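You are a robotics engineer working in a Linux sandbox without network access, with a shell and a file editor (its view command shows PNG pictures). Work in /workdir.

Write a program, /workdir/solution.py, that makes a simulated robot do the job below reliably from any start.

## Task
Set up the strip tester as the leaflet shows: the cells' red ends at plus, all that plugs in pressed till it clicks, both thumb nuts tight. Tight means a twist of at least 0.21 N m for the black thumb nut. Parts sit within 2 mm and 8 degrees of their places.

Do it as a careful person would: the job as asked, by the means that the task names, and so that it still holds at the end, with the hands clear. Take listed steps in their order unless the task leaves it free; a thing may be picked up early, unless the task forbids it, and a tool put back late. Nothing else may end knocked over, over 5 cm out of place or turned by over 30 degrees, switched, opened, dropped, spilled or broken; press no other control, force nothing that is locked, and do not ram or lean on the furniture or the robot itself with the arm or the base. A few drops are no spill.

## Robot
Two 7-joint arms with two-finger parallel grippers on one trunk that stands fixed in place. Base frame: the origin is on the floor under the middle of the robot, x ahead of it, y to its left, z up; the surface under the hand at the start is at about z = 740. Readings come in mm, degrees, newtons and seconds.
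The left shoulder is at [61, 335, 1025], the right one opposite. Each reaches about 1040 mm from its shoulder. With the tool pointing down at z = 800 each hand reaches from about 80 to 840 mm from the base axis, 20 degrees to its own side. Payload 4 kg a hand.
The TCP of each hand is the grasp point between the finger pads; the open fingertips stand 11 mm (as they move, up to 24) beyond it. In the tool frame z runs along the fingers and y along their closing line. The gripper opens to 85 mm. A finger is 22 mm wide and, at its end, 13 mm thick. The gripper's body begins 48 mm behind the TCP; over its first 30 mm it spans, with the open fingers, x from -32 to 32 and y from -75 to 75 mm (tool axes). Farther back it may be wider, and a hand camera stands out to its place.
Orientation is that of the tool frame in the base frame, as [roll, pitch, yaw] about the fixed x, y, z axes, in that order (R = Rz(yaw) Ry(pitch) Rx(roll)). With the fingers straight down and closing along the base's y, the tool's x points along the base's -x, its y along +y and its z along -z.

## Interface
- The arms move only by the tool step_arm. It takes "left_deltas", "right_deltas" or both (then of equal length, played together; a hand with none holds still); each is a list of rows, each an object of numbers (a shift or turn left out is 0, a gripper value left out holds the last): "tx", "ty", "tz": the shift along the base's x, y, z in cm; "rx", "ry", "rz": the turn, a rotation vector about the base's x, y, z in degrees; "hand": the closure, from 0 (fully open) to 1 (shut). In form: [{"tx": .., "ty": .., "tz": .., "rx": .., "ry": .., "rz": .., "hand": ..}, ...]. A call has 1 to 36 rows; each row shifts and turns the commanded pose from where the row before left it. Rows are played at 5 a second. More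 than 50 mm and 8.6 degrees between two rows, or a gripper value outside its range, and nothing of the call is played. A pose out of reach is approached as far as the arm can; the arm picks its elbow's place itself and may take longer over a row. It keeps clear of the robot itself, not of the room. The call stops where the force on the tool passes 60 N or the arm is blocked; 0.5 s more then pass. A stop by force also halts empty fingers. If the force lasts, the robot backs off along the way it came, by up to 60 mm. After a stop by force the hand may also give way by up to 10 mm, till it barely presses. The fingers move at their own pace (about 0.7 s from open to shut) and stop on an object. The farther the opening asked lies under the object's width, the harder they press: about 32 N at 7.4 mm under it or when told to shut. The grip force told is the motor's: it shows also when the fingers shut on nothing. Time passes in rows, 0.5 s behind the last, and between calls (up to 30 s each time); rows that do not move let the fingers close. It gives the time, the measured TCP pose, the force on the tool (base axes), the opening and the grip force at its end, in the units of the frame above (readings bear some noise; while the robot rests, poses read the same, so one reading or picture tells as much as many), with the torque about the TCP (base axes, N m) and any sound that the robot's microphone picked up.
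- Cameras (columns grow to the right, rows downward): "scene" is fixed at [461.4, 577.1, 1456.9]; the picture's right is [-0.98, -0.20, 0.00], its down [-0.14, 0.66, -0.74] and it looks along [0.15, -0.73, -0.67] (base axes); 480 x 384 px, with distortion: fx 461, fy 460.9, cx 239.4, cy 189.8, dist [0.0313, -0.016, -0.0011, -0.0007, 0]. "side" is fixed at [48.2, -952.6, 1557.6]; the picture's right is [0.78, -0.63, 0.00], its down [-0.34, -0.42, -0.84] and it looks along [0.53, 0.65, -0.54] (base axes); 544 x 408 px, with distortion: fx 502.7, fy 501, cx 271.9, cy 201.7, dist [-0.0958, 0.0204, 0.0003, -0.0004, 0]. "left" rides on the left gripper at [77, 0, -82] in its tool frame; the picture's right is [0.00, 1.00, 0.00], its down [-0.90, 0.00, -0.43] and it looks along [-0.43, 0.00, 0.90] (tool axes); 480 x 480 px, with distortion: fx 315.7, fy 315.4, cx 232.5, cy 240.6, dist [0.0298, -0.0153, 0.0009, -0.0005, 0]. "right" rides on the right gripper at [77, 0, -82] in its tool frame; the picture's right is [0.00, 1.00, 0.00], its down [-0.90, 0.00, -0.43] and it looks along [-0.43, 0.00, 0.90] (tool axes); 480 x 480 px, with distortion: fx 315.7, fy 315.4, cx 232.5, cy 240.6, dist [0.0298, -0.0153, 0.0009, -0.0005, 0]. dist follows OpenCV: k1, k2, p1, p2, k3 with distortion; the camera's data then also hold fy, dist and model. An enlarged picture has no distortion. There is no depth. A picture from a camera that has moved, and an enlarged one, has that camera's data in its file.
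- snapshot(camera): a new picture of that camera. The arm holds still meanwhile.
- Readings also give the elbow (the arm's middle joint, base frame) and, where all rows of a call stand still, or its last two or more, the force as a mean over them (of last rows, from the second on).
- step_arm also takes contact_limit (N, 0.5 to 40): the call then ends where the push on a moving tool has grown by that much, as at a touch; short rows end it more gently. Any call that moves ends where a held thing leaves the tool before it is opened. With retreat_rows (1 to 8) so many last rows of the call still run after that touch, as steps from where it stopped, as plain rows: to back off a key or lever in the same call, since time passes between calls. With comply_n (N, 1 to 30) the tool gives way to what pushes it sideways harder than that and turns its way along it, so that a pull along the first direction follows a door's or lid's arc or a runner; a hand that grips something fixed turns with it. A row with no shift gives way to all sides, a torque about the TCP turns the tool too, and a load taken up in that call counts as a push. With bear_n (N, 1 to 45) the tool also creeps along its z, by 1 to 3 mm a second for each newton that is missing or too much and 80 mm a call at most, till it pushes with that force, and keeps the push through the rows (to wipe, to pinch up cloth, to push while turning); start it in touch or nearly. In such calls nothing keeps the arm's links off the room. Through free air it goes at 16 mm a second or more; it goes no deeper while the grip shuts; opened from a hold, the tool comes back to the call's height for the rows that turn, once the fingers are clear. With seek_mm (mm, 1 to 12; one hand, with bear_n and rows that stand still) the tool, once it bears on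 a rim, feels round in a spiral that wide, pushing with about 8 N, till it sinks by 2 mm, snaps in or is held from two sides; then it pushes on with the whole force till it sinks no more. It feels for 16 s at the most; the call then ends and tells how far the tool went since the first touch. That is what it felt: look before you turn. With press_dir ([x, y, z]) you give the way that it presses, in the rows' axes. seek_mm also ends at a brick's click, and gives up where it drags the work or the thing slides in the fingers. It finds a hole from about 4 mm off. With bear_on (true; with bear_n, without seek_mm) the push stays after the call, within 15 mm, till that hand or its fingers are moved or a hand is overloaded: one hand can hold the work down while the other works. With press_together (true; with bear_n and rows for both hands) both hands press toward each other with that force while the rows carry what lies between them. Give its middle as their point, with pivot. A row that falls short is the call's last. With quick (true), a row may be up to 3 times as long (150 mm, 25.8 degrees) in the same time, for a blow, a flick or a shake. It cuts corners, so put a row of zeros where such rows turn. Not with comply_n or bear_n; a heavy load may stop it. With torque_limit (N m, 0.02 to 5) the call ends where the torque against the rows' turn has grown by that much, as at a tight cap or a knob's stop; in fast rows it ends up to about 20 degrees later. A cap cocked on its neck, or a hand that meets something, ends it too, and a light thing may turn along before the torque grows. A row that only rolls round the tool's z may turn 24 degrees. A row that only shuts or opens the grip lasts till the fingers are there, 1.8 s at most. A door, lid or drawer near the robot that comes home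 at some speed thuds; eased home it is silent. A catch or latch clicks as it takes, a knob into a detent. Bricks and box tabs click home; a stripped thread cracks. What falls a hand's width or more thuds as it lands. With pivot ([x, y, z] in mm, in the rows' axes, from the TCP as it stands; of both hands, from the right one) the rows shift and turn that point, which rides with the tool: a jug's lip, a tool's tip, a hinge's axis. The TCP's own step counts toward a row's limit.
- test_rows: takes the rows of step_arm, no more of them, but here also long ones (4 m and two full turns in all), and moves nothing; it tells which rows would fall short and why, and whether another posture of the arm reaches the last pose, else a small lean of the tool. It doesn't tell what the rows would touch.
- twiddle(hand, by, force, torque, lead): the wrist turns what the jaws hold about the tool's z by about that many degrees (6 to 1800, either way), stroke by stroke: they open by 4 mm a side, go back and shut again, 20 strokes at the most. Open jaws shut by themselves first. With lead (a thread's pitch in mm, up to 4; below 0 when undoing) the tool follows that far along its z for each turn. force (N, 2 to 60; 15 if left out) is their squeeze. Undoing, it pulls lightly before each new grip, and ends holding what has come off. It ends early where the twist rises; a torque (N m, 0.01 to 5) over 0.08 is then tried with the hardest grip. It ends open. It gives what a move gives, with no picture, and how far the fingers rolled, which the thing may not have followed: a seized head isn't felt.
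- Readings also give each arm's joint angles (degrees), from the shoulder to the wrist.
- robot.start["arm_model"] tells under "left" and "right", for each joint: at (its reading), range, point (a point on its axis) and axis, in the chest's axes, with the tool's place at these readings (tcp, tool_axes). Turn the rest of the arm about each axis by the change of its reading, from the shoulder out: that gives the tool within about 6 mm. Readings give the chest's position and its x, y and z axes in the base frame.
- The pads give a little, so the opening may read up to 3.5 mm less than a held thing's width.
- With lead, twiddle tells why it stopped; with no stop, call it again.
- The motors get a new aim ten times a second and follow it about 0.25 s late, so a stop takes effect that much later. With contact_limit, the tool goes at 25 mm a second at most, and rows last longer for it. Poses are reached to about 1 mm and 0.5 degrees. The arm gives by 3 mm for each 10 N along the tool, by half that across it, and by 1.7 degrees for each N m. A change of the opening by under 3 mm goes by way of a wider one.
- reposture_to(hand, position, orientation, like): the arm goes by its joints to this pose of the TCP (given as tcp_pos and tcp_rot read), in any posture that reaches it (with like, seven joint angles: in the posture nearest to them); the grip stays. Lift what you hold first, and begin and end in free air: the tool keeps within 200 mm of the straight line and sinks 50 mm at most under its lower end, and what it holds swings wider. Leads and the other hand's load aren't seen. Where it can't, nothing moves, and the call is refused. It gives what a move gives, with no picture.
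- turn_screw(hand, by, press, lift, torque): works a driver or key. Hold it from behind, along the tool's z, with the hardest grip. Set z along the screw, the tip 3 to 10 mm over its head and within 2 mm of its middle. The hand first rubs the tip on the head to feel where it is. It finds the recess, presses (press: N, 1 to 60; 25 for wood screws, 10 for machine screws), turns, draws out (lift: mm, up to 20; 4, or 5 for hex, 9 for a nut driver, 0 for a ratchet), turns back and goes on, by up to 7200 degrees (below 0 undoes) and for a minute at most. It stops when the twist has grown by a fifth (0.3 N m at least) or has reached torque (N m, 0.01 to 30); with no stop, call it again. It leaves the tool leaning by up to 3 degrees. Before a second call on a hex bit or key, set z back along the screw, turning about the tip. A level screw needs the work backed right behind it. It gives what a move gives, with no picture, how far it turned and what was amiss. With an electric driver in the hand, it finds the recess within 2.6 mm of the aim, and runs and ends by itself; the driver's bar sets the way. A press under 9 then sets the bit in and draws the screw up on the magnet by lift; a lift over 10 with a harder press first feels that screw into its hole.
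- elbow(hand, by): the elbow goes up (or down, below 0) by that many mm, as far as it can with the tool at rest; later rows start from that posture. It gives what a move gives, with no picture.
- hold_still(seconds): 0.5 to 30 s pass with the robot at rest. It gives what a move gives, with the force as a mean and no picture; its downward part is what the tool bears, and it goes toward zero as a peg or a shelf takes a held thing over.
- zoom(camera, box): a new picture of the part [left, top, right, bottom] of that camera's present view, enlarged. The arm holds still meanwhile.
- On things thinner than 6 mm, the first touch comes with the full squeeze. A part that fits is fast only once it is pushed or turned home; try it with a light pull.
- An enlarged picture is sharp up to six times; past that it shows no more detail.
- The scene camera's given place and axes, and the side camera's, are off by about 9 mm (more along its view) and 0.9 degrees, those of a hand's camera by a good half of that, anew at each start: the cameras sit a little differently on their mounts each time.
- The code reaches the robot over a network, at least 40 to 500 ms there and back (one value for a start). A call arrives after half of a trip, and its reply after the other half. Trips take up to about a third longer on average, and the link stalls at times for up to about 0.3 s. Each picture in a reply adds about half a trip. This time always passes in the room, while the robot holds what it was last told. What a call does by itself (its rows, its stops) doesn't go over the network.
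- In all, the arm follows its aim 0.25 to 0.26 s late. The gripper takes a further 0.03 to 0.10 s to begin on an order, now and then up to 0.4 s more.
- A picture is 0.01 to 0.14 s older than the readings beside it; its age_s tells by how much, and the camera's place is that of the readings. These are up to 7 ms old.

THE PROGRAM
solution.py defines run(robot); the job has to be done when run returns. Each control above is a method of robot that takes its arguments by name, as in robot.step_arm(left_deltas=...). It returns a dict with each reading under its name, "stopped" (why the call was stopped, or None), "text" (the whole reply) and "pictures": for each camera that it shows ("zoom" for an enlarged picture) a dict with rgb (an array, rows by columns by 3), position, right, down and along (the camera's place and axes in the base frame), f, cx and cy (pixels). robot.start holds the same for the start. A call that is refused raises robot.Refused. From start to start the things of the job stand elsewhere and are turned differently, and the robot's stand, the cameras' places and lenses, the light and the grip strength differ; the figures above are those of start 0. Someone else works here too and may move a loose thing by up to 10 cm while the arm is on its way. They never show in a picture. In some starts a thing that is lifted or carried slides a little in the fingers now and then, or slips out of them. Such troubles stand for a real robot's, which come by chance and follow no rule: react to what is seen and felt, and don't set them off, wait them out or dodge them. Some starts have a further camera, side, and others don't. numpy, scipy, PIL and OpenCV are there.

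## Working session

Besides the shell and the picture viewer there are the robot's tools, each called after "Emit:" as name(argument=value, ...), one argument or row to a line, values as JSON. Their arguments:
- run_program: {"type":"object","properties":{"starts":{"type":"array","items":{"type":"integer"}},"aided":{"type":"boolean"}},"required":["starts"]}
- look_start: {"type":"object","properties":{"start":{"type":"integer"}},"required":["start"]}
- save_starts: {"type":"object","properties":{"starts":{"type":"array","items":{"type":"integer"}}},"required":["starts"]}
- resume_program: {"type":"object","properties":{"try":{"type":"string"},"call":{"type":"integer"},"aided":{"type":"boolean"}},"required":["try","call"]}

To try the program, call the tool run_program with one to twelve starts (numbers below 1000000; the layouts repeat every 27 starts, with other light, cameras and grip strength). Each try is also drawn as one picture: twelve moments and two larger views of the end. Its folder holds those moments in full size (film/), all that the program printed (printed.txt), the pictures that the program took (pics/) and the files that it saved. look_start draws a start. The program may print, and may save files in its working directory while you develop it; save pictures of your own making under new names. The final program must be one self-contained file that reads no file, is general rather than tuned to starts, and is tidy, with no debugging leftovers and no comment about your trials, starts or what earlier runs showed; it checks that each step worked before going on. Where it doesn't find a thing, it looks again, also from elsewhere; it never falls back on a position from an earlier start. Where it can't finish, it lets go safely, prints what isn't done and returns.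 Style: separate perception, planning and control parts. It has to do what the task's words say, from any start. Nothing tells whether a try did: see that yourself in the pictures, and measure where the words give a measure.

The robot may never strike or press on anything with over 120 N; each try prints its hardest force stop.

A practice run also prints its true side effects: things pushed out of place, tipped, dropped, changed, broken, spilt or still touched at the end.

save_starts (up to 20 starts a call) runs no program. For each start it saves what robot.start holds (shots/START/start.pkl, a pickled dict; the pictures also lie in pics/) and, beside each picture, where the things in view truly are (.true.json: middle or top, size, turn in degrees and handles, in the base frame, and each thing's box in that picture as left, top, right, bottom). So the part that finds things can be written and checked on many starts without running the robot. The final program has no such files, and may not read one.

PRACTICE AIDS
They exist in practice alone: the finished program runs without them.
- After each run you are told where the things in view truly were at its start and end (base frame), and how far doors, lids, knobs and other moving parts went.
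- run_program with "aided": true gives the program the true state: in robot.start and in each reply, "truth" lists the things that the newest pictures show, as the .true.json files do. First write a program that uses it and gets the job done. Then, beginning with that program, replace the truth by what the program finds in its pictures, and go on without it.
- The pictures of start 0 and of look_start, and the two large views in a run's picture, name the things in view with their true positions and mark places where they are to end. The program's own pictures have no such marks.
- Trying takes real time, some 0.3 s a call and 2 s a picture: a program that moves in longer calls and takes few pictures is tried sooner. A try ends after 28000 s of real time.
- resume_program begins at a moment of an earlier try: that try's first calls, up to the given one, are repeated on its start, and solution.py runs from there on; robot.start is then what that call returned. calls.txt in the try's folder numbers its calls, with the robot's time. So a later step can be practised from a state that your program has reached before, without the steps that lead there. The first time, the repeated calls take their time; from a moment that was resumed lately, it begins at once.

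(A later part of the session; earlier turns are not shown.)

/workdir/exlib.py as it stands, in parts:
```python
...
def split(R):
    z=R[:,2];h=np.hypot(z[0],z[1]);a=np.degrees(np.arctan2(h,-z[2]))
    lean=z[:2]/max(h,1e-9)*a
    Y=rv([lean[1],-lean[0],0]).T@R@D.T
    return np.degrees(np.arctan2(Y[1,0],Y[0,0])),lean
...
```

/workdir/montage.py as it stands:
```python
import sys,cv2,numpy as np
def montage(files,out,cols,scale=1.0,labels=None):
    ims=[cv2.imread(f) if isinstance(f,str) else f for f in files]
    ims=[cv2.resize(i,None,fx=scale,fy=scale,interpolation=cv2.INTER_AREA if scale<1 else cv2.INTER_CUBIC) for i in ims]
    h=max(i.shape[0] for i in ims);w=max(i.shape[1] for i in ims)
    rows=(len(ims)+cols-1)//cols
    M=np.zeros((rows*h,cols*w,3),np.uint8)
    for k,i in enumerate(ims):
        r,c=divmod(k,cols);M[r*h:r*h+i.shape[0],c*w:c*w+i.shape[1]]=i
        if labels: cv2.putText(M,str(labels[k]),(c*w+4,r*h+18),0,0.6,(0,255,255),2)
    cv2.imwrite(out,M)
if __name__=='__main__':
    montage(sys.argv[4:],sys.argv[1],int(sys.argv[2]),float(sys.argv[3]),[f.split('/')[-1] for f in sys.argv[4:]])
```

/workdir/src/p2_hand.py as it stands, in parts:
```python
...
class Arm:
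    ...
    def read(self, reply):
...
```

Emit:
run_program(
  starts=[339,340,341,342,343,345,346,347,348,349,350,351],
)

```text
start 339: the program ran to its end; ended at 1151 s after 493 calls; force stops 0; side effects: none; picture: runs/032_start339/film.png
truly, at the start (base frame, mm): white end stop middle [782.0, 376.0, 756.0], turned 64.0 degrees; spacer sleeve middle [510.0, 89.0, 756.0], turned -64.0 degrees; white end stop middle [698.0, 347.0, 756.0], turned 158.0 degrees; spacer sleeve middle [512.0, 15.0, 756.0], turned 102.0 degrees; sample strip middle [585.0, 35.0, 755.0], turned -90.0 degrees; clear press plate middle [585.0, 250.0, 756.0], turned -90.0 degrees; brown probe block middle [459.0, 494.0, 752.0], turned -83.0 degrees; brown probe block middle [516.0, 325.0, 752.0], turned 73.0 degrees; brown probe block middle [485.0, 276.0, 752.0], turned 42.0 degrees; brown probe block middle [516.0, 213.0, 752.0], turned -116.0 degrees; brown probe block middle [504.0, 168.0, 752.0], turned -107.0 degrees; brown probe block middle [483.0, -90.0, 752.0], turned 50.0 degrees; black thumb nut middle [671.0, -122.0, 747.0], turned -159.0 degrees; black thumb nut middle [734.0, -154.0, 747.0], turned 25.0 degrees; teal round cell middle [575.0, -50.0, 747.0], turned -5.0 degrees; teal round cell middle [600.0, -105.0, 751.0], turned -90.0 degrees
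truly, at the end (base frame, mm): white end stop middle [759.0, 41.0, 790.0], turned -90.0 degrees; spacer sleeve middle [759.0, 214.0, 790.0], turned 17.0 degrees; white end stop middle [759.0, 179.0, 790.0], turned 90.0 degrees; spacer sleeve middle [759.0, 6.0, 790.0], turned 145.0 degrees; sample strip middle [759.0, 110.0, 803.0], turned -90.0 degrees; clear press plate middle [759.0, 110.0, 811.0], turned -90.0 degrees; brown probe block middle [759.0, 120.0, 788.0], turned 90.0 degrees; brown probe block middle [759.0, 99.0, 788.0], turned 90.0 degrees; brown probe block middle [759.0, 141.0, 788.0], turned 90.0 degrees; brown probe block middle [759.0, 78.0, 788.0], turned -91.0 degrees; brown probe block middle [759.0, 162.0, 788.0], turned -90.0 degrees; brown probe block middle [759.0, 57.0, 788.0], turned 90.0 degrees; black thumb nut middle [759.0, 214.0, 822.0], turned -166.0 degrees; black thumb nut middle [759.0, 6.0, 822.0], turned 17.0 degrees; teal round cell middle [681.0, 214.0, 785.0], turned -90.0 degrees; teal round cell middle [681.0, 148.0, 785.0], turned -90.0 degrees

start 340: the program ran to its end; ended at 1007 s after 485 calls; force stops 0; side effects: none; picture: runs/032_start340/film.png
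truly, at the start (base frame, mm): white end stop middle [608.0, 175.0, 756.0], turned -125.0 degrees; spacer sleeve middle [350.0, -72.0, 756.0], turned -8.0 degrees; white end stop middle [676.0, 116.0, 756.0], turned -9.0 degrees; spacer sleeve middle [386.0, -313.0, 756.0], turned 142.0 degrees; sample strip middle [485.0, -165.0, 755.0], turned -90.0 degrees; clear press plate middle [485.0, 50.0, 756.0], turned -90.0 degrees; brown probe block middle [554.0, 116.0, 752.0], turned -165.0 degrees; brown probe block middle [427.0, 31.0, 752.0], turned 36.0 degrees; brown probe block middle [355.0, 41.0, 752.0], turned -75.0 degrees; brown probe block middle [554.0, 172.0, 752.0], turned -178.0 degrees; brown probe block middle [382.0, -129.0, 752.0], turned 105.0 degrees; brown probe block middle [570.0, -359.0, 752.0], turned -18.0 degrees; black thumb nut middle [569.0, -271.0, 747.0], turned 126.0 degrees; black thumb nut middle [622.0, -395.0, 747.0], turned 170.0 degrees; teal round cell middle [460.0, -242.0, 747.0], turned -46.0 degrees; teal round cell middle [500.0, -305.0, 751.0], turned -90.0 degrees
truly, at the end (base frame, mm): white end stop middle [658.0, -159.0, 790.0], turned -88.0 degrees; spacer sleeve middle [659.0, -194.0, 790.0], turned -22.0 degrees; white end stop middle [658.0, -21.0, 790.0], turned 88.0 degrees; spacer sleeve middle [659.0, 14.0, 790.0], turned 126.0 degrees; sample strip middle [658.0, -90.0, 803.0], turned -90.0 degrees; clear press plate middle [660.0, -89.0, 811.0], turned -90.0 degrees; brown probe block middle [659.0, -122.0, 788.0], turned -90.0 degrees; brown probe block middle [659.0, -80.0, 788.0], turned 91.0 degrees; brown probe block middle [659.0, -59.0, 788.0], turned -90.0 degrees; brown probe block middle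 [659.0, -143.0, 788.0], turned -90.0 degrees; brown probe block middle [659.0, -38.0, 788.0], turned 90.0 degrees; brown probe block middle [659.0, -101.0, 788.0], turned 91.0 degrees; black thumb nut middle [659.0, 14.0, 822.0], turned 108.0 degrees; black thumb nut middle [659.0, -194.0, 822.0], turned 165.0 degrees; teal round cell middle [581.0, 14.0, 785.0], turned -90.0 degrees; teal round cell middle [581.0, -52.0, 784.0], turned -90.0 degrees

start 341: the program ran to its end; ended at 1220 s after 533 calls; force stops 0; side effects: none; picture: runs/032_start341/film.png
truly, at the start (base frame, mm): white end stop middle [694.0, 380.0, 756.0], turned -82.0 degrees; spacer sleeve middle [518.0, -149.0, 756.0], turned -117.0 degrees; white end stop middle [505.0, 300.0, 756.0], turned 10.0 degrees; spacer sleeve middle [734.0, -187.0, 756.0], turned 114.0 degrees; sample strip middle [585.0, 35.0, 755.0], turned -90.0 degrees; clear press plate middle [585.0, 250.0, 756.0], turned -90.0 degrees; brown probe block middle [637.0, 227.0, 752.0], turned -167.0 degrees; brown probe block middle [636.0, 113.0, 752.0], turned -159.0 degrees; brown probe block middle [461.0, -10.0, 752.0], turned 128.0 degrees; brown probe block middle [523.0, -96.0, 752.0], turned -180.0 degrees; brown probe block middle [673.0, 453.0, 752.0], turned 143.0 degrees; brown probe block middle [472.0, 128.0, 752.0], turned -17.0 degrees; black thumb nut middle [774.0, -70.0, 747.0], turned -27.0 degrees; black thumb nut middle [709.0, -129.0, 747.0], turned 147.0 degrees; teal round cell middle [500.0, 56.0, 747.0], turned 87.0 degrees; teal round cell middle [642.0, -52.0, 747.0], turned -138.0 degrees
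truly, at the end (base frame, mm): white end stop middle [760.0, 40.0, 790.0], turned -90.0 degrees; spacer sleeve middle [759.0, 214.0, 790.0], turned -28.0 degrees; white end stop middle [759.0, 179.0, 790.0], turned 90.0 degrees; spacer sleeve middle [760.0, 6.0, 790.0], turned 100.0 degrees; sample strip middle [759.0, 110.0, 803.0], turned -90.0 degrees; clear press plate middle [759.0, 109.0, 811.0], turned -90.0 degrees; brown probe block middle [759.0, 141.0, 788.0], turned 89.0 degrees; brown probe block middle [759.0, 162.0, 788.0], turned -90.0 degrees; brown probe block middle [759.0, 78.0, 788.0], turned 90.0 degrees; brown probe block middle [759.0, 120.0, 788.0], turned 90.0 degrees; brown probe block middle [759.0, 57.0, 788.0], turned 90.0 degrees; brown probe block middle [759.0, 99.0, 788.0], turned 90.0 degrees; black thumb nut middle [759.0, 6.0, 822.0], turned -64.0 degrees; black thumb nut middle [759.0, 214.0, 822.0], turned 155.0 degrees; teal round cell middle [681.0, 214.0, 785.0], turned -89.0 degrees; teal round cell middle [681.0, 148.0, 785.0], turned -90.0 degrees

start 342: the program ran to its end; ended at 1193 s after 474 calls; force stops 0; side effects: none; picture: runs/032_start342/film.png
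truly, at the start (base frame, mm): white end stop middle [645.0, 361.0, 756.0], turned -21.0 degrees; spacer sleeve middle [671.0, -155.0, 756.0], turned 179.0 degrees; white end stop middle [688.0, 281.0, 756.0], turned -134.0 degrees; spacer sleeve middle [534.0, 141.0, 756.0], turned 67.0 degrees; sample strip middle [514.0, 15.0, 745.0], turned -88.0 degrees; clear press plate middle [485.0, 250.0, 756.0], turned -90.0 degrees; brown probe block middle [365.0, 226.0, 752.0], turned -105.0 degrees; brown probe block middle [589.0, 345.0, 752.0], turned -102.0 degrees; brown probe block middle [409.0, 270.0, 752.0], turned 106.0 degrees; brown probe block middle [689.0, 423.0, 752.0], turned 133.0 degrees; brown probe block middle [588.0, 457.0, 752.0], turned -101.0 degrees; brown probe block middle [481.0, 400.0, 752.0], turned -66.0 degrees; black thumb nut middle [660.0, -105.0, 747.0], turned -158.0 degrees; black thumb nut middle [752.0, -184.0, 747.0], turned -96.0 degrees; teal round cell middle [381.0, -80.0, 747.0], turned 131.0 degrees; teal round cell middle [501.0, -198.0, 747.0], turned 166.0 degrees
truly, at the end (base frame, mm): white end stop middle [659.0, 178.0, 790.0], turned 90.0 degrees; spacer sleeve middle [659.0, 214.0, 790.0], turned 164.0 degrees; white end stop middle [659.0, 40.0, 790.0], turned -90.0 degrees; spacer sleeve middle [659.0, 5.0, 790.0], turned -20.0 degrees; sample strip middle [659.0, 109.0, 803.0], turned -90.0 degrees; clear press plate middle [659.0, 110.0, 811.0], turned -90.0 degrees; brown probe block middle [659.0, 141.0, 788.0], turned -90.0 degrees; brown probe block middle [659.0, 162.0, 788.0], turned -90.0 degrees; brown probe block middle [659.0, 78.0, 788.0], turned 90.0 degrees; brown probe block middle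 [659.0, 120.0, 788.0], turned -90.0 degrees; brown probe block middle [659.0, 57.0, 788.0], turned -90.0 degrees; brown probe block middle [659.0, 99.0, 788.0], turned -90.0 degrees; black thumb nut middle [659.0, 214.0, 822.0], turned -150.0 degrees; black thumb nut middle [659.0, 6.0, 822.0], turned -72.0 degrees; teal round cell middle [581.0, 214.0, 784.0], turned -90.0 degrees; teal round cell middle [581.0, 148.0, 786.0], turned -90.0 degrees

start 343: the program ran to its end; ended at 1076 s after 471 calls; force stops 0; side effects: none; picture: runs/032_start343/film.png
truly, at the start (base frame, mm): white end stop middle [517.0, 278.0, 756.0], turned 162.0 degrees; spacer sleeve middle [660.0, -84.0, 756.0], turned 107.0 degrees; white end stop middle [770.0, 366.0, 756.0], turned 66.0 degrees; spacer sleeve middle [471.0, -162.0, 756.0], turned 48.0 degrees; sample strip middle [583.0, 13.0, 755.0], turned -123.0 degrees; clear press plate middle [585.0, 250.0, 756.0], turned -90.0 degrees; brown probe block middle [689.0, 299.0, 752.0], turned 172.0 degrees; brown probe block middle [509.0, 197.0, 752.0], turned -62.0 degrees; brown probe block middle [454.0, 197.0, 752.0], turned -98.0 degrees; brown probe block middle [682.0, 351.0, 752.0], turned 96.0 degrees; brown probe block middle [510.0, 133.0, 752.0], turned -62.0 degrees; brown probe block middle [453.0, -42.0, 752.0], turned 168.0 degrees; black thumb nut middle [716.0, -146.0, 747.0], turned -102.0 degrees; black thumb nut middle [772.0, -155.0, 747.0], turned 26.0 degrees; teal round cell middle [543.0, -158.0, 749.0], turned 80.0 degrees; teal round cell middle [600.0, -105.0, 751.0], turned -90.0 degrees
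truly, at the end (base frame, mm): white end stop middle [759.0, 42.0, 790.0], turned -90.0 degrees; spacer sleeve middle [759.0, 214.0, 790.0], turned 49.0 degrees; white end stop middle [758.0, 178.0, 790.0], turned 90.0 degrees; spacer sleeve middle [759.0, 6.0, 790.0], turned 68.0 degrees; sample strip middle [759.0, 110.0, 803.0], turned -90.0 degrees; clear press plate middle [759.0, 111.0, 811.0], turned -90.0 degrees; brown probe block middle [759.0, 162.0, 788.0], turned -90.0 degrees; brown probe block middle [759.0, 120.0, 788.0], turned 90.0 degrees; brown probe block middle [759.0, 142.0, 788.0], turned -90.0 degrees; brown probe block middle [759.0, 58.0, 788.0], turned 90.0 degrees; brown probe block middle [759.0, 79.0, 788.0], turned -90.0 degrees; brown probe block middle [759.0, 99.0, 788.0], turned 90.0 degrees; black thumb nut middle [759.0, 6.0, 822.0], turned 5.0 degrees; teal round cell middle [681.0, 214.0, 784.0], turned -90.0 degrees; teal round cell middle [681.0, 148.0, 785.0], turned -90.0 degrees; yellow fuse carrier middle [681.0, 96.0, 787.0], turned -89.0 degrees

start 345: the program ran to its end; ended at 1021 s after 479 calls; force stops 0; side effects: none; picture: runs/032_start345/film.png
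truly, at the start (base frame, mm): white end stop middle [759.0, 266.0, 756.0], turned -16.0 degrees; spacer sleeve middle [859.0, -230.0, 756.0], turned -88.0 degrees; white end stop middle [696.0, 212.0, 756.0], turned 108.0 degrees; spacer sleeve middle [532.0, -62.0, 756.0], turned -69.0 degrees; sample strip middle [585.0, -65.0, 755.0], turned -90.0 degrees; clear press plate middle [598.0, 136.0, 756.0], turned -85.0 degrees; brown probe block middle [469.0, -67.0, 752.0], turned -151.0 degrees; brown probe block middle [478.0, 76.0, 752.0], turned -89.0 degrees; brown probe block middle [699.0, 350.0, 752.0], turned -64.0 degrees; brown probe block middle [490.0, 249.0, 752.0], turned -83.0 degrees; brown probe block middle [533.0, 298.0, 752.0], turned 180.0 degrees; brown probe block middle [531.0, 78.0, 752.0], turned -110.0 degrees; black thumb nut middle [756.0, -189.0, 747.0], turned 82.0 degrees; black thumb nut middle [816.0, -230.0, 747.0], turned -63.0 degrees; teal round cell middle [519.0, -130.0, 747.0], turned 30.0 degrees; teal round cell middle [600.0, -205.0, 751.0], turned -90.0 degrees
truly, at the end (base frame, mm): white end stop middle [759.0, -59.0, 790.0], turned -90.0 degrees; spacer sleeve middle [758.0, -94.0, 790.0], turned -30.0 degrees; white end stop middle [759.0, 79.0, 790.0], turned 90.0 degrees; spacer sleeve middle [759.0, 114.0, 790.0], turned -72.0 degrees; sample strip middle [759.0, 10.0, 803.0], turned -90.0 degrees; clear press plate middle [760.0, 9.0, 811.0], turned -90.0 degrees; brown probe block middle [759.0, 20.0, 788.0], turned -90.0 degrees; brown probe block middle [759.0, -22.0, 788.0], turned -90.0 degrees; brown probe block middle [759.0, -43.0, 788.0], turned -91.0 degrees; brown probe block middle [759.0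, 41.0, 788.0], turned -89.0 degrees; brown probe block middle [759.0, -1.0, 788.0], turned -90.0 degrees; brown probe block middle [759.0, 62.0, 788.0], turned -90.0 degrees; black thumb nut middle [759.0, -94.0, 822.0], turned 13.0 degrees; black thumb nut middle [759.0, 114.0, 822.0], turned -55.0 degrees; teal round cell middle [681.0, 48.0, 785.0], turned -90.0 degrees; teal round cell middle [681.0, 114.0, 785.0], turned -91.0 degrees

start 346: the program ran to its end; ended at 1148 s after 482 calls; force stops 0; side effects: none; picture: runs/032_start346/film.png
truly, at the start (base frame, mm): white end stop middle [690.0, 203.0, 756.0], turned 103.0 degrees; spacer sleeve middle [587.0, -59.0, 756.0], turned 104.0 degrees; white end stop middle [473.0, 132.0, 756.0], turned -147.0 degrees; spacer sleeve middle [423.0, -90.0, 756.0], turned 103.0 degrees; sample strip middle [514.0, -125.0, 750.0], turned 99.0 degrees; clear press plate middle [535.0, 100.0, 756.0], turned -90.0 degrees; brown probe block middle [447.0, -24.0, 752.0], turned -171.0 degrees; brown probe block middle [738.0, 261.0, 752.0], turned -20.0 degrees; brown probe block middle [425.0, 67.0, 752.0], turned -20.0 degrees; brown probe block middle [615.0, -214.0, 752.0], turned -80.0 degrees; brown probe block middle [583.0, -105.0, 752.0], turned -41.0 degrees; brown probe block middle [512.0, -344.0, 752.0], turned -132.0 degrees; black thumb nut middle [673.0, -267.0, 747.0], turned -25.0 degrees; black thumb nut middle [778.0, -340.0, 747.0], turned 88.0 degrees; teal round cell middle [500.0, -255.0, 751.0], turned -90.0 degrees; teal round cell middle [550.0, -255.0, 751.0], turned -90.0 degrees
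truly, at the end (base frame, mm): white end stop middle [709.0, 29.0, 790.0], turned 90.0 degrees; spacer sleeve middle [709.0, 64.0, 790.0], turned 27.0 degrees; white end stop middle [709.0, -109.0, 790.0], turned -90.0 degrees; spacer sleeve middle [709.0, -144.0, 790.0], turned 135.0 degrees; sample strip middle [709.0, -39.0, 803.0], turned -90.0 degrees; clear press plate middle [709.0, -39.0, 811.0], turned -90.0 degrees; brown probe block middle [709.0, -72.0, 788.0], turned -90.0 degrees; brown probe block middle [709.0, 12.0, 788.0], turned -90.0 degrees; brown probe block middle [709.0, -9.0, 788.0], turned -90.0 degrees; brown probe block middle [709.0, -30.0, 788.0], turned -90.0 degrees; brown probe block middle [709.0, -93.0, 788.0], turned -90.0 degrees; brown probe block middle [709.0, -51.0, 788.0], turned -90.0 degrees; black thumb nut middle [709.0, -144.0, 822.0], turned -44.0 degrees; black thumb nut middle [709.0, 64.0, 822.0], turned 129.0 degrees; teal round cell middle [631.0, 64.0, 785.0], turned -90.0 degrees; teal round cell middle [631.0, -2.0, 785.0], turned -90.0 degrees

start 347: the program ran to its end; ended at 1059 s after 471 calls; force stops 0; side effects: none; picture: runs/032_start347/film.png
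truly, at the start (base frame, mm): white end stop middle [646.0, 165.0, 756.0], turned 178.0 degrees; spacer sleeve middle [755.0, -222.0, 756.0], turned -43.0 degrees; white end stop middle [727.0, 269.0, 756.0], turned -58.0 degrees; spacer sleeve middle [479.0, -325.0, 756.0], turned -37.0 degrees; sample strip middle [499.0, -216.0, 752.0], turned 96.0 degrees; clear press plate middle [535.0, 96.0, 756.0], turned -91.0 degrees; brown probe block middle [442.0, 240.0, 752.0], turned -86.0 degrees; brown probe block middle [408.0, -137.0, 752.0], turned -92.0 degrees; brown probe block middle [447.0, 111.0, 752.0], turned 126.0 degrees; brown probe block middle [605.0, 239.0, 752.0], turned 5.0 degrees; brown probe block middle [424.0, -14.0, 752.0], turned -86.0 degrees; brown probe block middle [597.0, 114.0, 752.0], turned 71.0 degrees; black thumb nut middle [694.0, -291.0, 747.0], turned -72.0 degrees; black thumb nut middle [629.0, -311.0, 747.0], turned 86.0 degrees; teal round cell middle [421.0, -195.0, 747.0], turned 26.0 degrees; teal round cell middle [550.0, -255.0, 751.0], turned -90.0 degrees
truly, at the end (base frame, mm): white end stop middle [710.0, -110.0, 790.0], turned -90.0 degrees; spacer sleeve middle [709.0, 63.0, 790.0], turned -44.0 degrees; white end stop middle [710.0, 29.0, 790.0], turned 90.0 degrees; spacer sleeve middle [709.0, -144.0, 790.0], turned 40.0 degrees; sample strip middle [710.0, -40.0, 803.0], turned -90.0 degrees; clear press plate middle [709.0, -41.0, 811.0], turned -90.0 degrees; brown probe block middle [709.0, 12.0, 788.0], turned -91.0 degrees; brown probe block middle [709.0, -30.0, 788.0], turned 90.0 degrees; brown probe block middle [709.0, -51.0, 788.0], turned 90.0 degrees; brown probe block middle [709.0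, -72.0, 788.0], turned 90.0 degrees; brown probe block middle [709.0, -9.0, 788.0], turned -90.0 degrees; brown probe block middle [709.0, -93.0, 788.0], turned 90.0 degrees; black thumb nut middle [709.0, 64.0, 822.0], turned -91.0 degrees; black thumb nut middle [709.0, -144.0, 822.0], turned 68.0 degrees; teal round cell middle [631.0, -2.0, 785.0], turned -90.0 degrees; teal round cell middle [631.0, 64.0, 785.0], turned -90.0 degrees

start 348: the program ran to its end; ended at 1056 s after 483 calls; force stops 0; side effects: none; picture: runs/032_start348/film.png
truly, at the start (base frame, mm): white end stop middle [537.0, 270.0, 756.0], turned -134.0 degrees; spacer sleeve middle [768.0, -177.0, 756.0], turned -69.0 degrees; white end stop middle [510.0, 368.0, 756.0], turned -20.0 degrees; spacer sleeve middle [369.0, 47.0, 756.0], turned 136.0 degrees; sample strip middle [435.0, -15.0, 755.0], turned -90.0 degrees; clear press plate middle [435.0, 200.0, 756.0], turned -90.0 degrees; brown probe block middle [333.0, 255.0, 752.0], turned 157.0 degrees; brown probe block middle [565.0, 373.0, 752.0], turned 104.0 degrees; brown probe block middle [352.0, 348.0, 752.0], turned -6.0 degrees; brown probe block middle [602.0, 244.0, 752.0], turned 21.0 degrees; brown probe block middle [328.0, 200.0, 752.0], turned 85.0 degrees; brown probe block middle [326.0, -178.0, 752.0], turned -15.0 degrees; black thumb nut middle [674.0, -140.0, 747.0], turned 135.0 degrees; black thumb nut middle [758.0, -233.0, 747.0], turned -28.0 degrees; teal round cell middle [451.0, -112.0, 747.0], turned -177.0 degrees; teal round cell middle [553.0, -166.0, 747.0], turned -116.0 degrees
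truly, at the end (base frame, mm): white end stop middle [609.0, 129.0, 790.0], turned 90.0 degrees; spacer sleeve middle [610.0, -44.0, 790.0], turned -100.0 degrees; white end stop middle [609.0, -9.0, 790.0], turned -90.0 degrees; spacer sleeve middle [609.0, 164.0, 790.0], turned 133.0 degrees; sample strip middle [609.0, 61.0, 803.0], turned -90.0 degrees; clear press plate middle [610.0, 61.0, 811.0], turned -90.0 degrees; brown probe block middle [609.0, 49.0, 788.0], turned -90.0 degrees; brown probe block middle [609.0, 7.0, 788.0], turned 90.0 degrees; brown probe block middle [609.0, 70.0, 788.0], turned 90.0 degrees; brown probe block middle [609.0, 112.0, 788.0], turned -90.0 degrees; brown probe block middle [609.0, 28.0, 788.0], turned -90.0 degrees; brown probe block middle [609.0, 91.0, 788.0], turned 90.0 degrees; black thumb nut middle [609.0, -44.0, 822.0], turned 147.0 degrees; black thumb nut middle [609.0, 164.0, 822.0], turned 116.0 degrees; teal round cell middle [531.0, 164.0, 784.0], turned -90.0 degrees; teal round cell middle [531.0, 98.0, 784.0], turned -90.0 degrees

start 349: the program ran to its end; ended at 987 s after 452 calls; force stops 0; side effects: none; picture: runs/032_start349/film.png
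truly, at the start (base frame, mm): white end stop middle [748.0, 217.0, 756.0], turned -147.0 degrees; spacer sleeve middle [621.0, -303.0, 756.0], turned -116.0 degrees; white end stop middle [659.0, 175.0, 756.0], turned -146.0 degrees; spacer sleeve middle [723.0, -200.0, 756.0], turned -143.0 degrees; sample strip middle [550.0, -100.0, 753.0], turned 60.0 degrees; clear press plate middle [535.0, 100.0, 756.0], turned -90.0 degrees; brown probe block middle [447.0, 244.0, 752.0], turned -46.0 degrees; brown probe block middle [438.0, 180.0, 752.0], turned 148.0 degrees; brown probe block middle [599.0, 230.0, 752.0], turned 111.0 degrees; brown probe block middle [457.0, 85.0, 752.0], turned 10.0 degrees; brown probe block middle [441.0, -135.0, 752.0], turned -40.0 degrees; brown probe block middle [431.0, -18.0, 752.0], turned -68.0 degrees; black thumb nut middle [752.0, -274.0, 747.0], turned -98.0 degrees; black thumb nut middle [737.0, -408.0, 747.0], turned 132.0 degrees; teal round cell middle [500.0, -255.0, 751.0], turned -90.0 degrees; teal round cell middle [592.0, -217.0, 747.0], turned -52.0 degrees
truly, at the end (base frame, mm): white end stop middle [709.0, 29.0, 790.0], turned 91.0 degrees; spacer sleeve middle [709.0, -145.0, 790.0], turned -145.0 degrees; white end stop middle [710.0, -109.0, 790.0], turned -90.0 degrees; spacer sleeve middle [710.0, 64.0, 790.0], turned -159.0 degrees; sample strip middle [709.0, -40.0, 803.0], turned -89.0 degrees; clear press plate middle [710.0, -40.0, 811.0], turned -90.0 degrees; brown probe block middle [709.0, -93.0, 788.0], turned -90.0 degrees; brown probe block middle [709.0, -72.0, 788.0], turned 90.0 degrees; brown probe block middle [709.0, 12.0, 788.0], turned 90.0 degrees; brown probe block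 middle [709.0, -51.0, 788.0], turned 90.0 degrees; brown probe block middle [709.0, -9.0, 788.0], turned -90.0 degrees; brown probe block middle [709.0, -30.0, 788.0], turned -90.0 degrees; black thumb nut middle [709.0, -144.0, 822.0], turned -117.0 degrees; black thumb nut middle [709.0, 64.0, 822.0], turned 140.0 degrees; teal round cell middle [631.0, -2.0, 784.0], turned -90.0 degrees; teal round cell middle [631.0, 64.0, 785.0], turned -90.0 degrees

start 350: the program ran to its end; ended at 1881 s after 641 calls; force stops 0; side effects: none; picture: runs/032_start350/film.png
truly, at the start (base frame, mm): white end stop middle [749.0, 351.0, 756.0], turned 75.0 degrees; spacer sleeve middle [781.0, -87.0, 756.0], turned -107.0 degrees; white end stop middle [750.0, 260.0, 756.0], turned 113.0 degrees; spacer sleeve middle [834.0, -217.0, 756.0], turned -160.0 degrees; sample strip middle [535.0, -15.0, 755.0], turned -90.0 degrees; clear press plate middle [535.0, 200.0, 756.0], turned -90.0 degrees; brown probe block middle [632.0, 427.0, 752.0], turned -5.0 degrees; brown probe block middle [473.0, 274.0, 752.0], turned -88.0 degrees; brown probe block middle [614.0, 332.0, 752.0], turned 46.0 degrees; brown probe block middle [439.0, 24.0, 752.0], turned 102.0 degrees; brown probe block middle [474.0, -220.0, 752.0], turned -23.0 degrees; brown probe block middle [777.0, -155.0, 752.0], turned -18.0 degrees; black thumb nut middle [720.0, -115.0, 747.0], turned 108.0 degrees; black thumb nut middle [691.0, -243.0, 747.0], turned 44.0 degrees; teal round cell middle [522.0, -161.0, 751.0], turned -7.0 degrees; teal round cell middle [609.0, -234.0, 747.0], turned 62.0 degrees
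truly, at the end (base frame, mm): white end stop middle [709.0, -9.0, 790.0], turned -90.0 degrees; spacer sleeve middle [709.0, -45.0, 790.0], turned -31.0 degrees; white end stop middle [709.0, 129.0, 790.0], turned 88.0 degrees; spacer sleeve middle [709.0, 163.0, 790.0], turned -87.0 degrees; sample strip middle [709.0, 60.0, 803.0], turned -90.0 degrees; clear press plate middle [710.0, 60.0, 811.0], turned -90.0 degrees; brown probe block middle [709.0, 28.0, 788.0], turned -90.0 degrees; brown probe block middle [709.0, 71.0, 788.0], turned -90.0 degrees; brown probe block middle [709.0, 49.0, 788.0], turned -90.0 degrees; brown probe block middle [709.0, 8.0, 788.0], turned 90.0 degrees; brown probe block middle [709.0, 91.0, 788.0], turned -90.0 degrees; brown probe block middle [709.0, 113.0, 788.0], turned -90.0 degrees; black thumb nut middle [709.0, 164.0, 822.0], turned 41.0 degrees; black thumb nut middle [709.0, -44.0, 822.0], turned 25.0 degrees; teal round cell middle [631.0, 164.0, 784.0], turned -90.0 degrees; teal round cell middle [631.0, 98.0, 784.0], turned -90.0 degrees

start 351: the program ran to its end; ended at 1568 s after 602 calls; force stops 0; side effects: none; picture: runs/032_start351/film.png
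truly, at the start (base frame, mm): white end stop middle [778.0, 214.0, 756.0], turned 156.0 degrees; spacer sleeve middle [532.0, -312.0, 756.0], turned -16.0 degrees; white end stop middle [782.0, 99.0, 756.0], turned 6.0 degrees; spacer sleeve middle [761.0, -411.0, 756.0], turned -145.0 degrees; sample strip middle [580.0, -132.0, 750.0], turned -176.0 degrees; clear press plate middle [635.0, 50.0, 756.0], turned -90.0 degrees; brown probe block middle [571.0, 96.0, 752.0], turned 136.0 degrees; brown probe block middle [529.0, 0.0, 752.0], turned 50.0 degrees; brown probe block middle [548.0, 45.0, 752.0], turned -94.0 degrees; brown probe block middle [722.0, 116.0, 752.0], turned -39.0 degrees; brown probe block middle [699.0, 205.0, 752.0], turned -53.0 degrees; brown probe block middle [562.0, -81.0, 752.0], turned 69.0 degrees; black thumb nut middle [743.0, -295.0, 747.0], turned -114.0 degrees; black thumb nut middle [664.0, -395.0, 747.0], turned 160.0 degrees; teal round cell middle [532.0, -234.0, 747.0], turned -21.0 degrees; teal round cell middle [660.0, -255.0, 749.0], turned -39.0 degrees
truly, at the end (base frame, mm): white end stop middle [808.0, -160.0, 790.0], turned -89.0 degrees; spacer sleeve middle [809.0, 13.0, 790.0], turned -2.0 degrees; white end stop middle [808.0, -21.0, 790.0], turned 88.0 degrees; spacer sleeve middle [808.0, -194.0, 790.0], turned -111.0 degrees; sample strip middle [808.0, -91.0, 803.0], turned -90.0 degrees; clear press plate middle [809.0, -91.0, 811.0], turned -90.0 degrees; brown probe block middle [809.0, -59.0, 788.0], turned 90.0 degrees; brown probe block middle [809.0, -122.0, 788.0], turned -90.0 degrees; brown probe block middle [809.0, -80.0, 788.0], turned -90.0 degrees; brown probe block middle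 [809.0, -143.0, 788.0], turned -90.0 degrees; brown probe block middle [809.0, -38.0, 788.0], turned -90.0 degrees; brown probe block middle [809.0, -101.0, 788.0], turned -90.0 degrees; black thumb nut middle [809.0, 14.0, 822.0], turned -91.0 degrees; black thumb nut middle [809.0, -194.0, 822.0], turned 170.0 degrees; teal round cell middle [731.0, -52.0, 785.0], turned -90.0 degrees; teal round cell middle [731.0, 14.0, 785.0], turned -89.0 degrees
```

```bash
cd /workdir && d=runs/032_start343 && ls $d $d/film && ls $d/pics | wc -l && ls $d/pics | tail -6 && wc -c runs/032_*/printed.txt | tail -13 && head -5 $d/calls.txt | cut -c1-300 && tail -5 $d/calls.txt | cut -c1-300 && grep -c . $d/calls.txt; python3 -c "
from PIL import Image
import glob
print(Image.open('$d/film.png').size,[(f.split('/')[-1],Image.open(f).size) for f in sorted(glob.glob('$d/film/*'))][-4:])"
```

```text
runs/032_start343:
calls.txt
film
film.png
pics
printed.txt
solution.py

runs/032_start343/film:
00_0s.png
01_37s.png
02_87s.png
03_129s.png
04_194s.png
05_246s.png
06_352s.png
07_437s.png
08_603s.png
09_836s.png
10_929s.png
11_1076s.png
204
510_zoom.json
510_zoom.png
517_zoom.json
517_zoom.png
522_zoom.json
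522_zoom.png
0 runs/032_start339/printed.txt
0 runs/032_start340/printed.txt
0 runs/032_start341/printed.txt
0 runs/032_start342/printed.txt
0 runs/032_start343/printed.txt
0 runs/032_start345/printed.txt
0 runs/032_start346/printed.txt
0 runs/032_start347/printed.txt
0 runs/032_start348/printed.txt
0 runs/032_start349/printed.txt
0 runs/032_start350/printed.txt
0 runs/032_start351/printed.txt
0 total
1 3.8 s step_arm
2 6.7 s step_arm
3 9.0 s step_arm
4 9.1 s zoom
5 10.7 s step_arm
467 1068.0 s step_arm
468 1069.6 s step_arm
469 1071.7 s step_arm
470 1071.9 s zoom
471 1076.3 s step_arm
471
(1280, 1000) [('08_603s.png', (640, 400)), ('09_836s.png', (640, 400)), ('10_929s.png', (640, 400)), ('11_1076s.png', (640, 400))]
```

View /workdir/runs/032_start343/film.png

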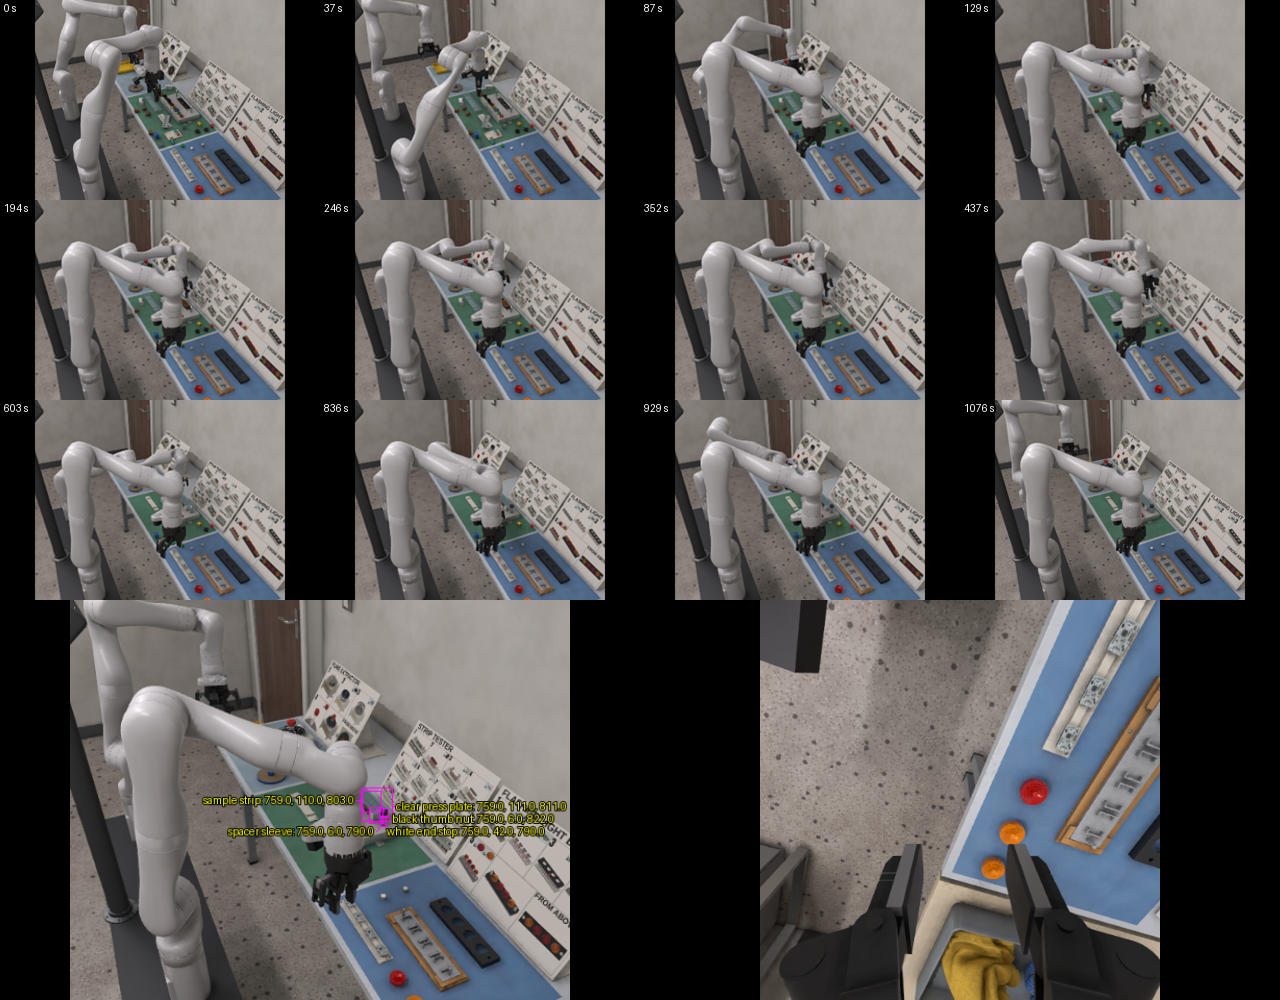

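```bash
cd /workdir && cat > t_end.py <<'EOF'
import glob,cv2,json,numpy as np
from montage import montage
def load(f,S): return cv2.resize((255*(cv2.imread(f)/255.)**.8).astype('u1'),(S,S),interpolation=cv2.INTER_AREA)
def pics(d): return sorted(glob.glob(d+'/pics/*_zoom.png'),key=lambda f:int(f.split('/')[-1].split('_')[0]))
T={339:(725,110),340:(625,-90),341:(725,110),342:(625,110),343:(725,110),345:(725,10),346:(675,-40),347:(675,-40),348:(575,60),349:(675,-40),350:(675,60),351:(775,-90)}
def shows(f,P,m=35):
    j=json.load(open(f[:-3]+'json'));v=np.array(P)-j['position'];z=v@j['along']
    u,w=j['cx']+j['f']*(v@j['right'])/z,j['cy']+j['f']*(v@j['down'])/z
    return z>0 and m<u<480-m and m<w<480-m and j['f']/z>2
o=[];lab=[]
for s,(X,Y) in T.items():
    F=pics(f'runs/032_start{s}')
    for n,y,z in (('fuse',-14,795),('relay',-47,805),('green',-83,795),('red',-117,795)):
        f=[f for f in F if shows(f,[X-44,Y+y,z],60)][-1];o.append(load(f,190));lab.append(f"{s} {n} -{len(F)-F.index(f)}")
montage(o,'v/a.png',8,1,lab)
F=pics('runs/032_start343');o=[];lab=[]
for y in (214,6):
    for f in [f for f in F if shows(f,[759,y,825])][-3:]: o.append(load(f,380));lab.append(f"343 y{y} {f.split('/')[-1][:3]}")
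montage(o,'v/b.png',3,1,lab)
for s in T:
    F=pics(f'runs/032_start{s}');print(s,len(F))
EOF
python3 t_end.py; cat runs/032_start343/pics/522_zoom.json | cut -c1-600; cmp solution.py runs/032_start343/solution.py && echo same
```

```text
339 103
340 94
341 108
342 103
343 98
345 92
346 106
347 95
348 103
349 89
350 165
351 122
{"position": [688.2, 16.4, 995.3], "right": [0.9667, -0.256, -0.0028], "down": [-0.2543, -0.9615, 0.105], "along": [-0.0296, -0.1008, -0.9945], "f": 1222.0, "cx": 207.0, "cy": 215.3, "age_s": 0.043}
same
```

View /workdir/v/a.png

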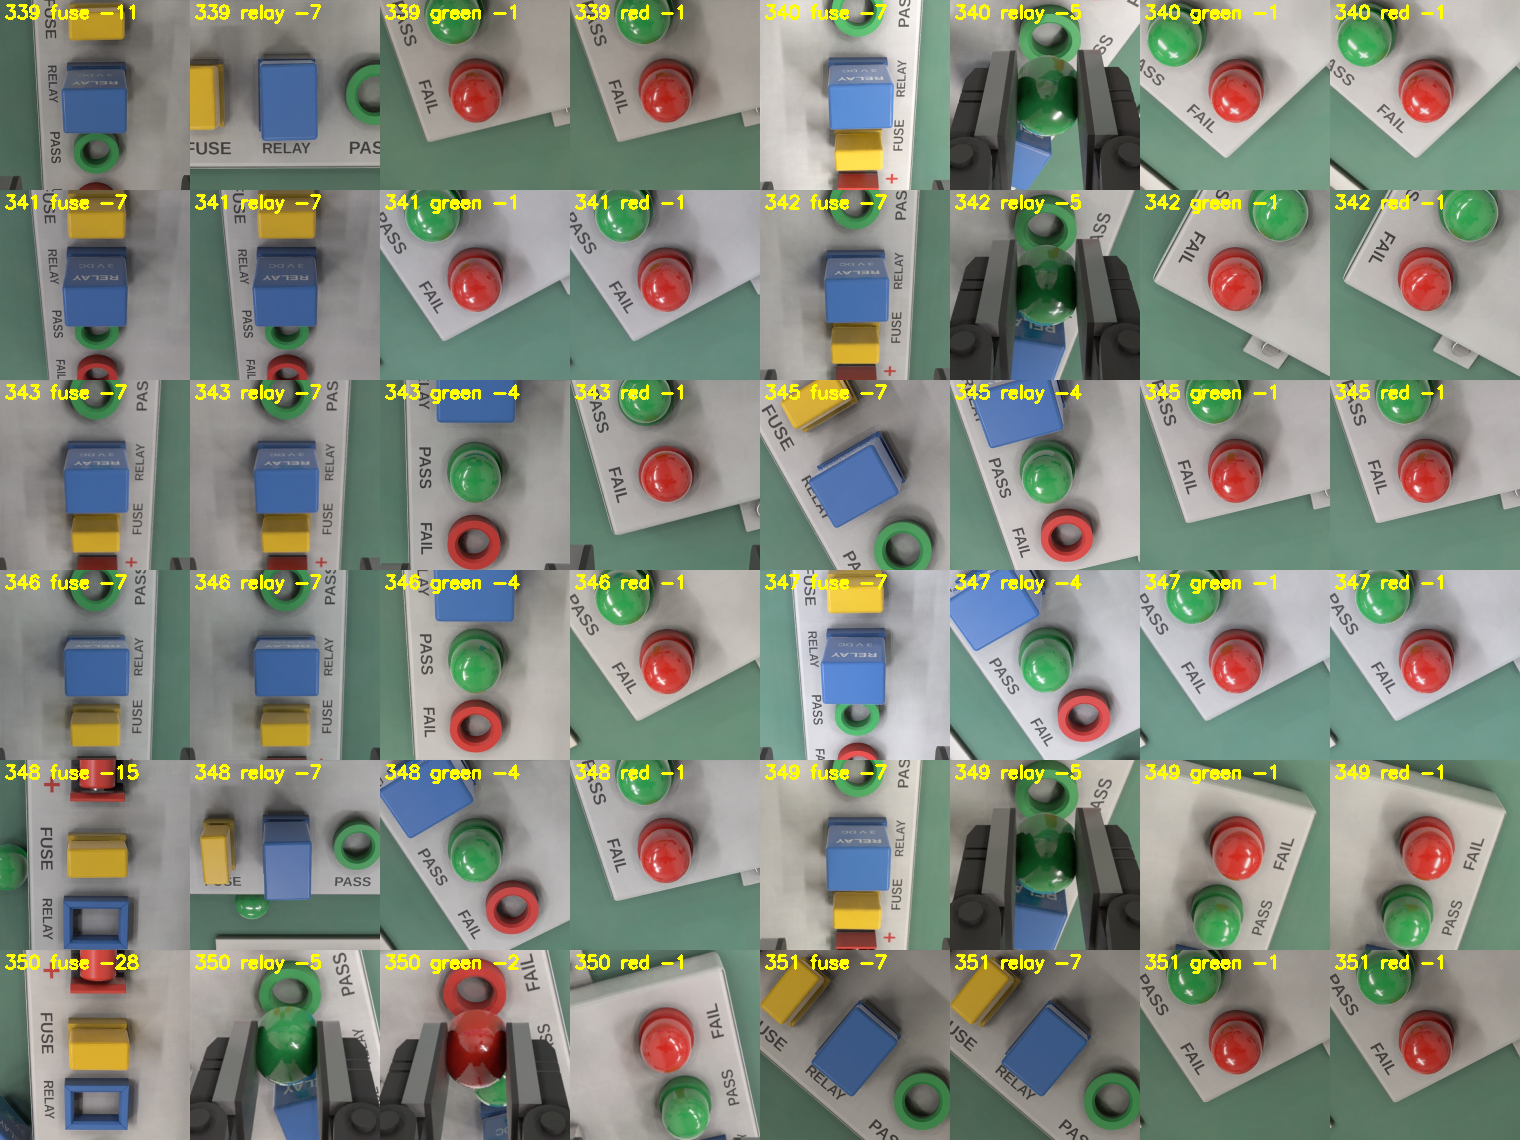

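View /workdir/v/b.png

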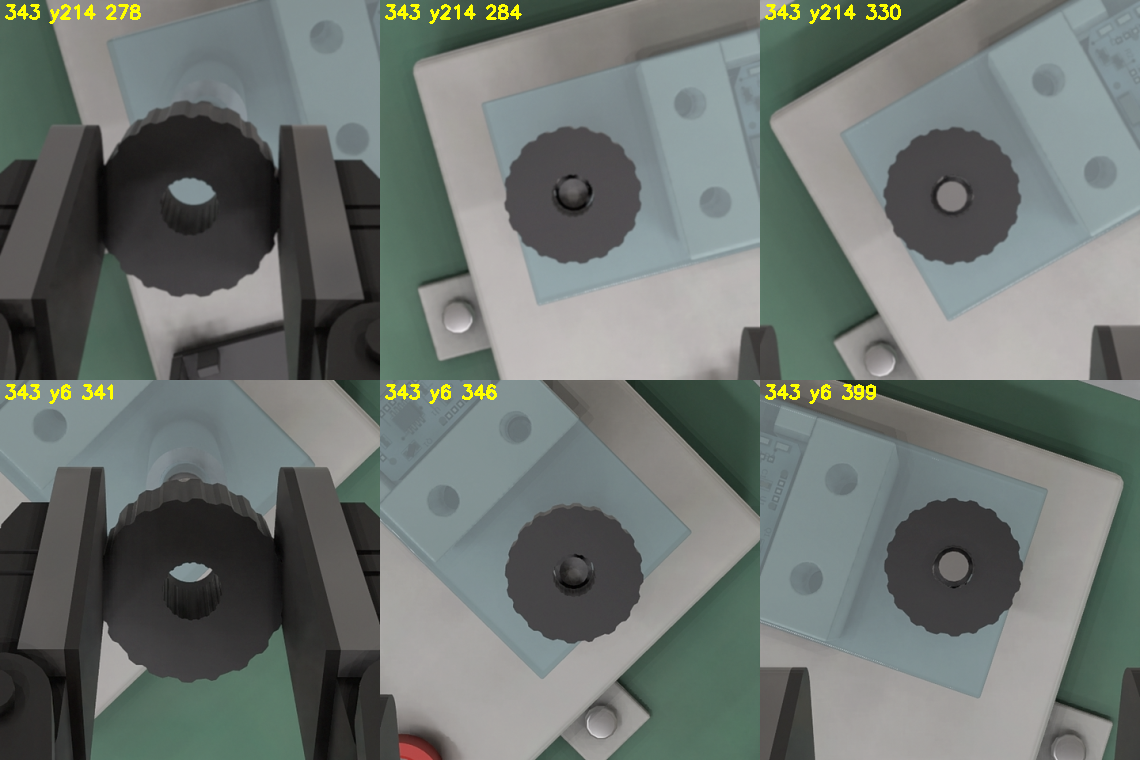

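```bash
cd /workdir && cat > t_end2.py <<'EOF'
exec(open('t_end.py').read().split('o=[];lab=[]')[0])
o=[];lab=[]
for s in T:
    F=pics(f'runs/032_start{s}');J=[json.load(open(f[:-3]+'json')) for f in F];whole=[j['f']<345 for j in J]
    ks=[k for k in range(18,len(F)-1) if whole[k] and whole[k+1] and not whole[k-1]]
    print(s,len(F),[(k,sum(1 for _ in __import__('itertools').takewhile(bool,whole[k:]))) for k in ks])
    for k in ks:
        e=k+sum(1 for _ in __import__('itertools').takewhile(bool,whole[k:]))
        for i,n in ((k-2,'-2'),(k-1,'-1'),(e,'found')): o.append(load(F[i],165));lab.append(f'{s} {k} {n}')
F=pics('runs/032_start350');o.append(load(F[-7],165));lab.append('350 relay')
montage(o,'v/a.png',9,1,lab)
EOF
python3 t_end2.py
```

```text
339 103 [(19, 4), (68, 2)]
340 94 [(55, 3)]
341 108 [(34, 4), (64, 4), (78, 3)]
342 103 [(22, 4), (69, 3)]
343 98 [(59, 3)]
345 92 []
346 106 [(51, 4), (77, 3)]
347 95 [(34, 4), (66, 3)]
348 103 [(34, 4)]
349 89 [(59, 3)]
350 165 [(39, 4), (48, 4), (60, 4), (73, 4), (101, 3), (116, 4), (139, 4), (148, 4)]
351 122 []
```

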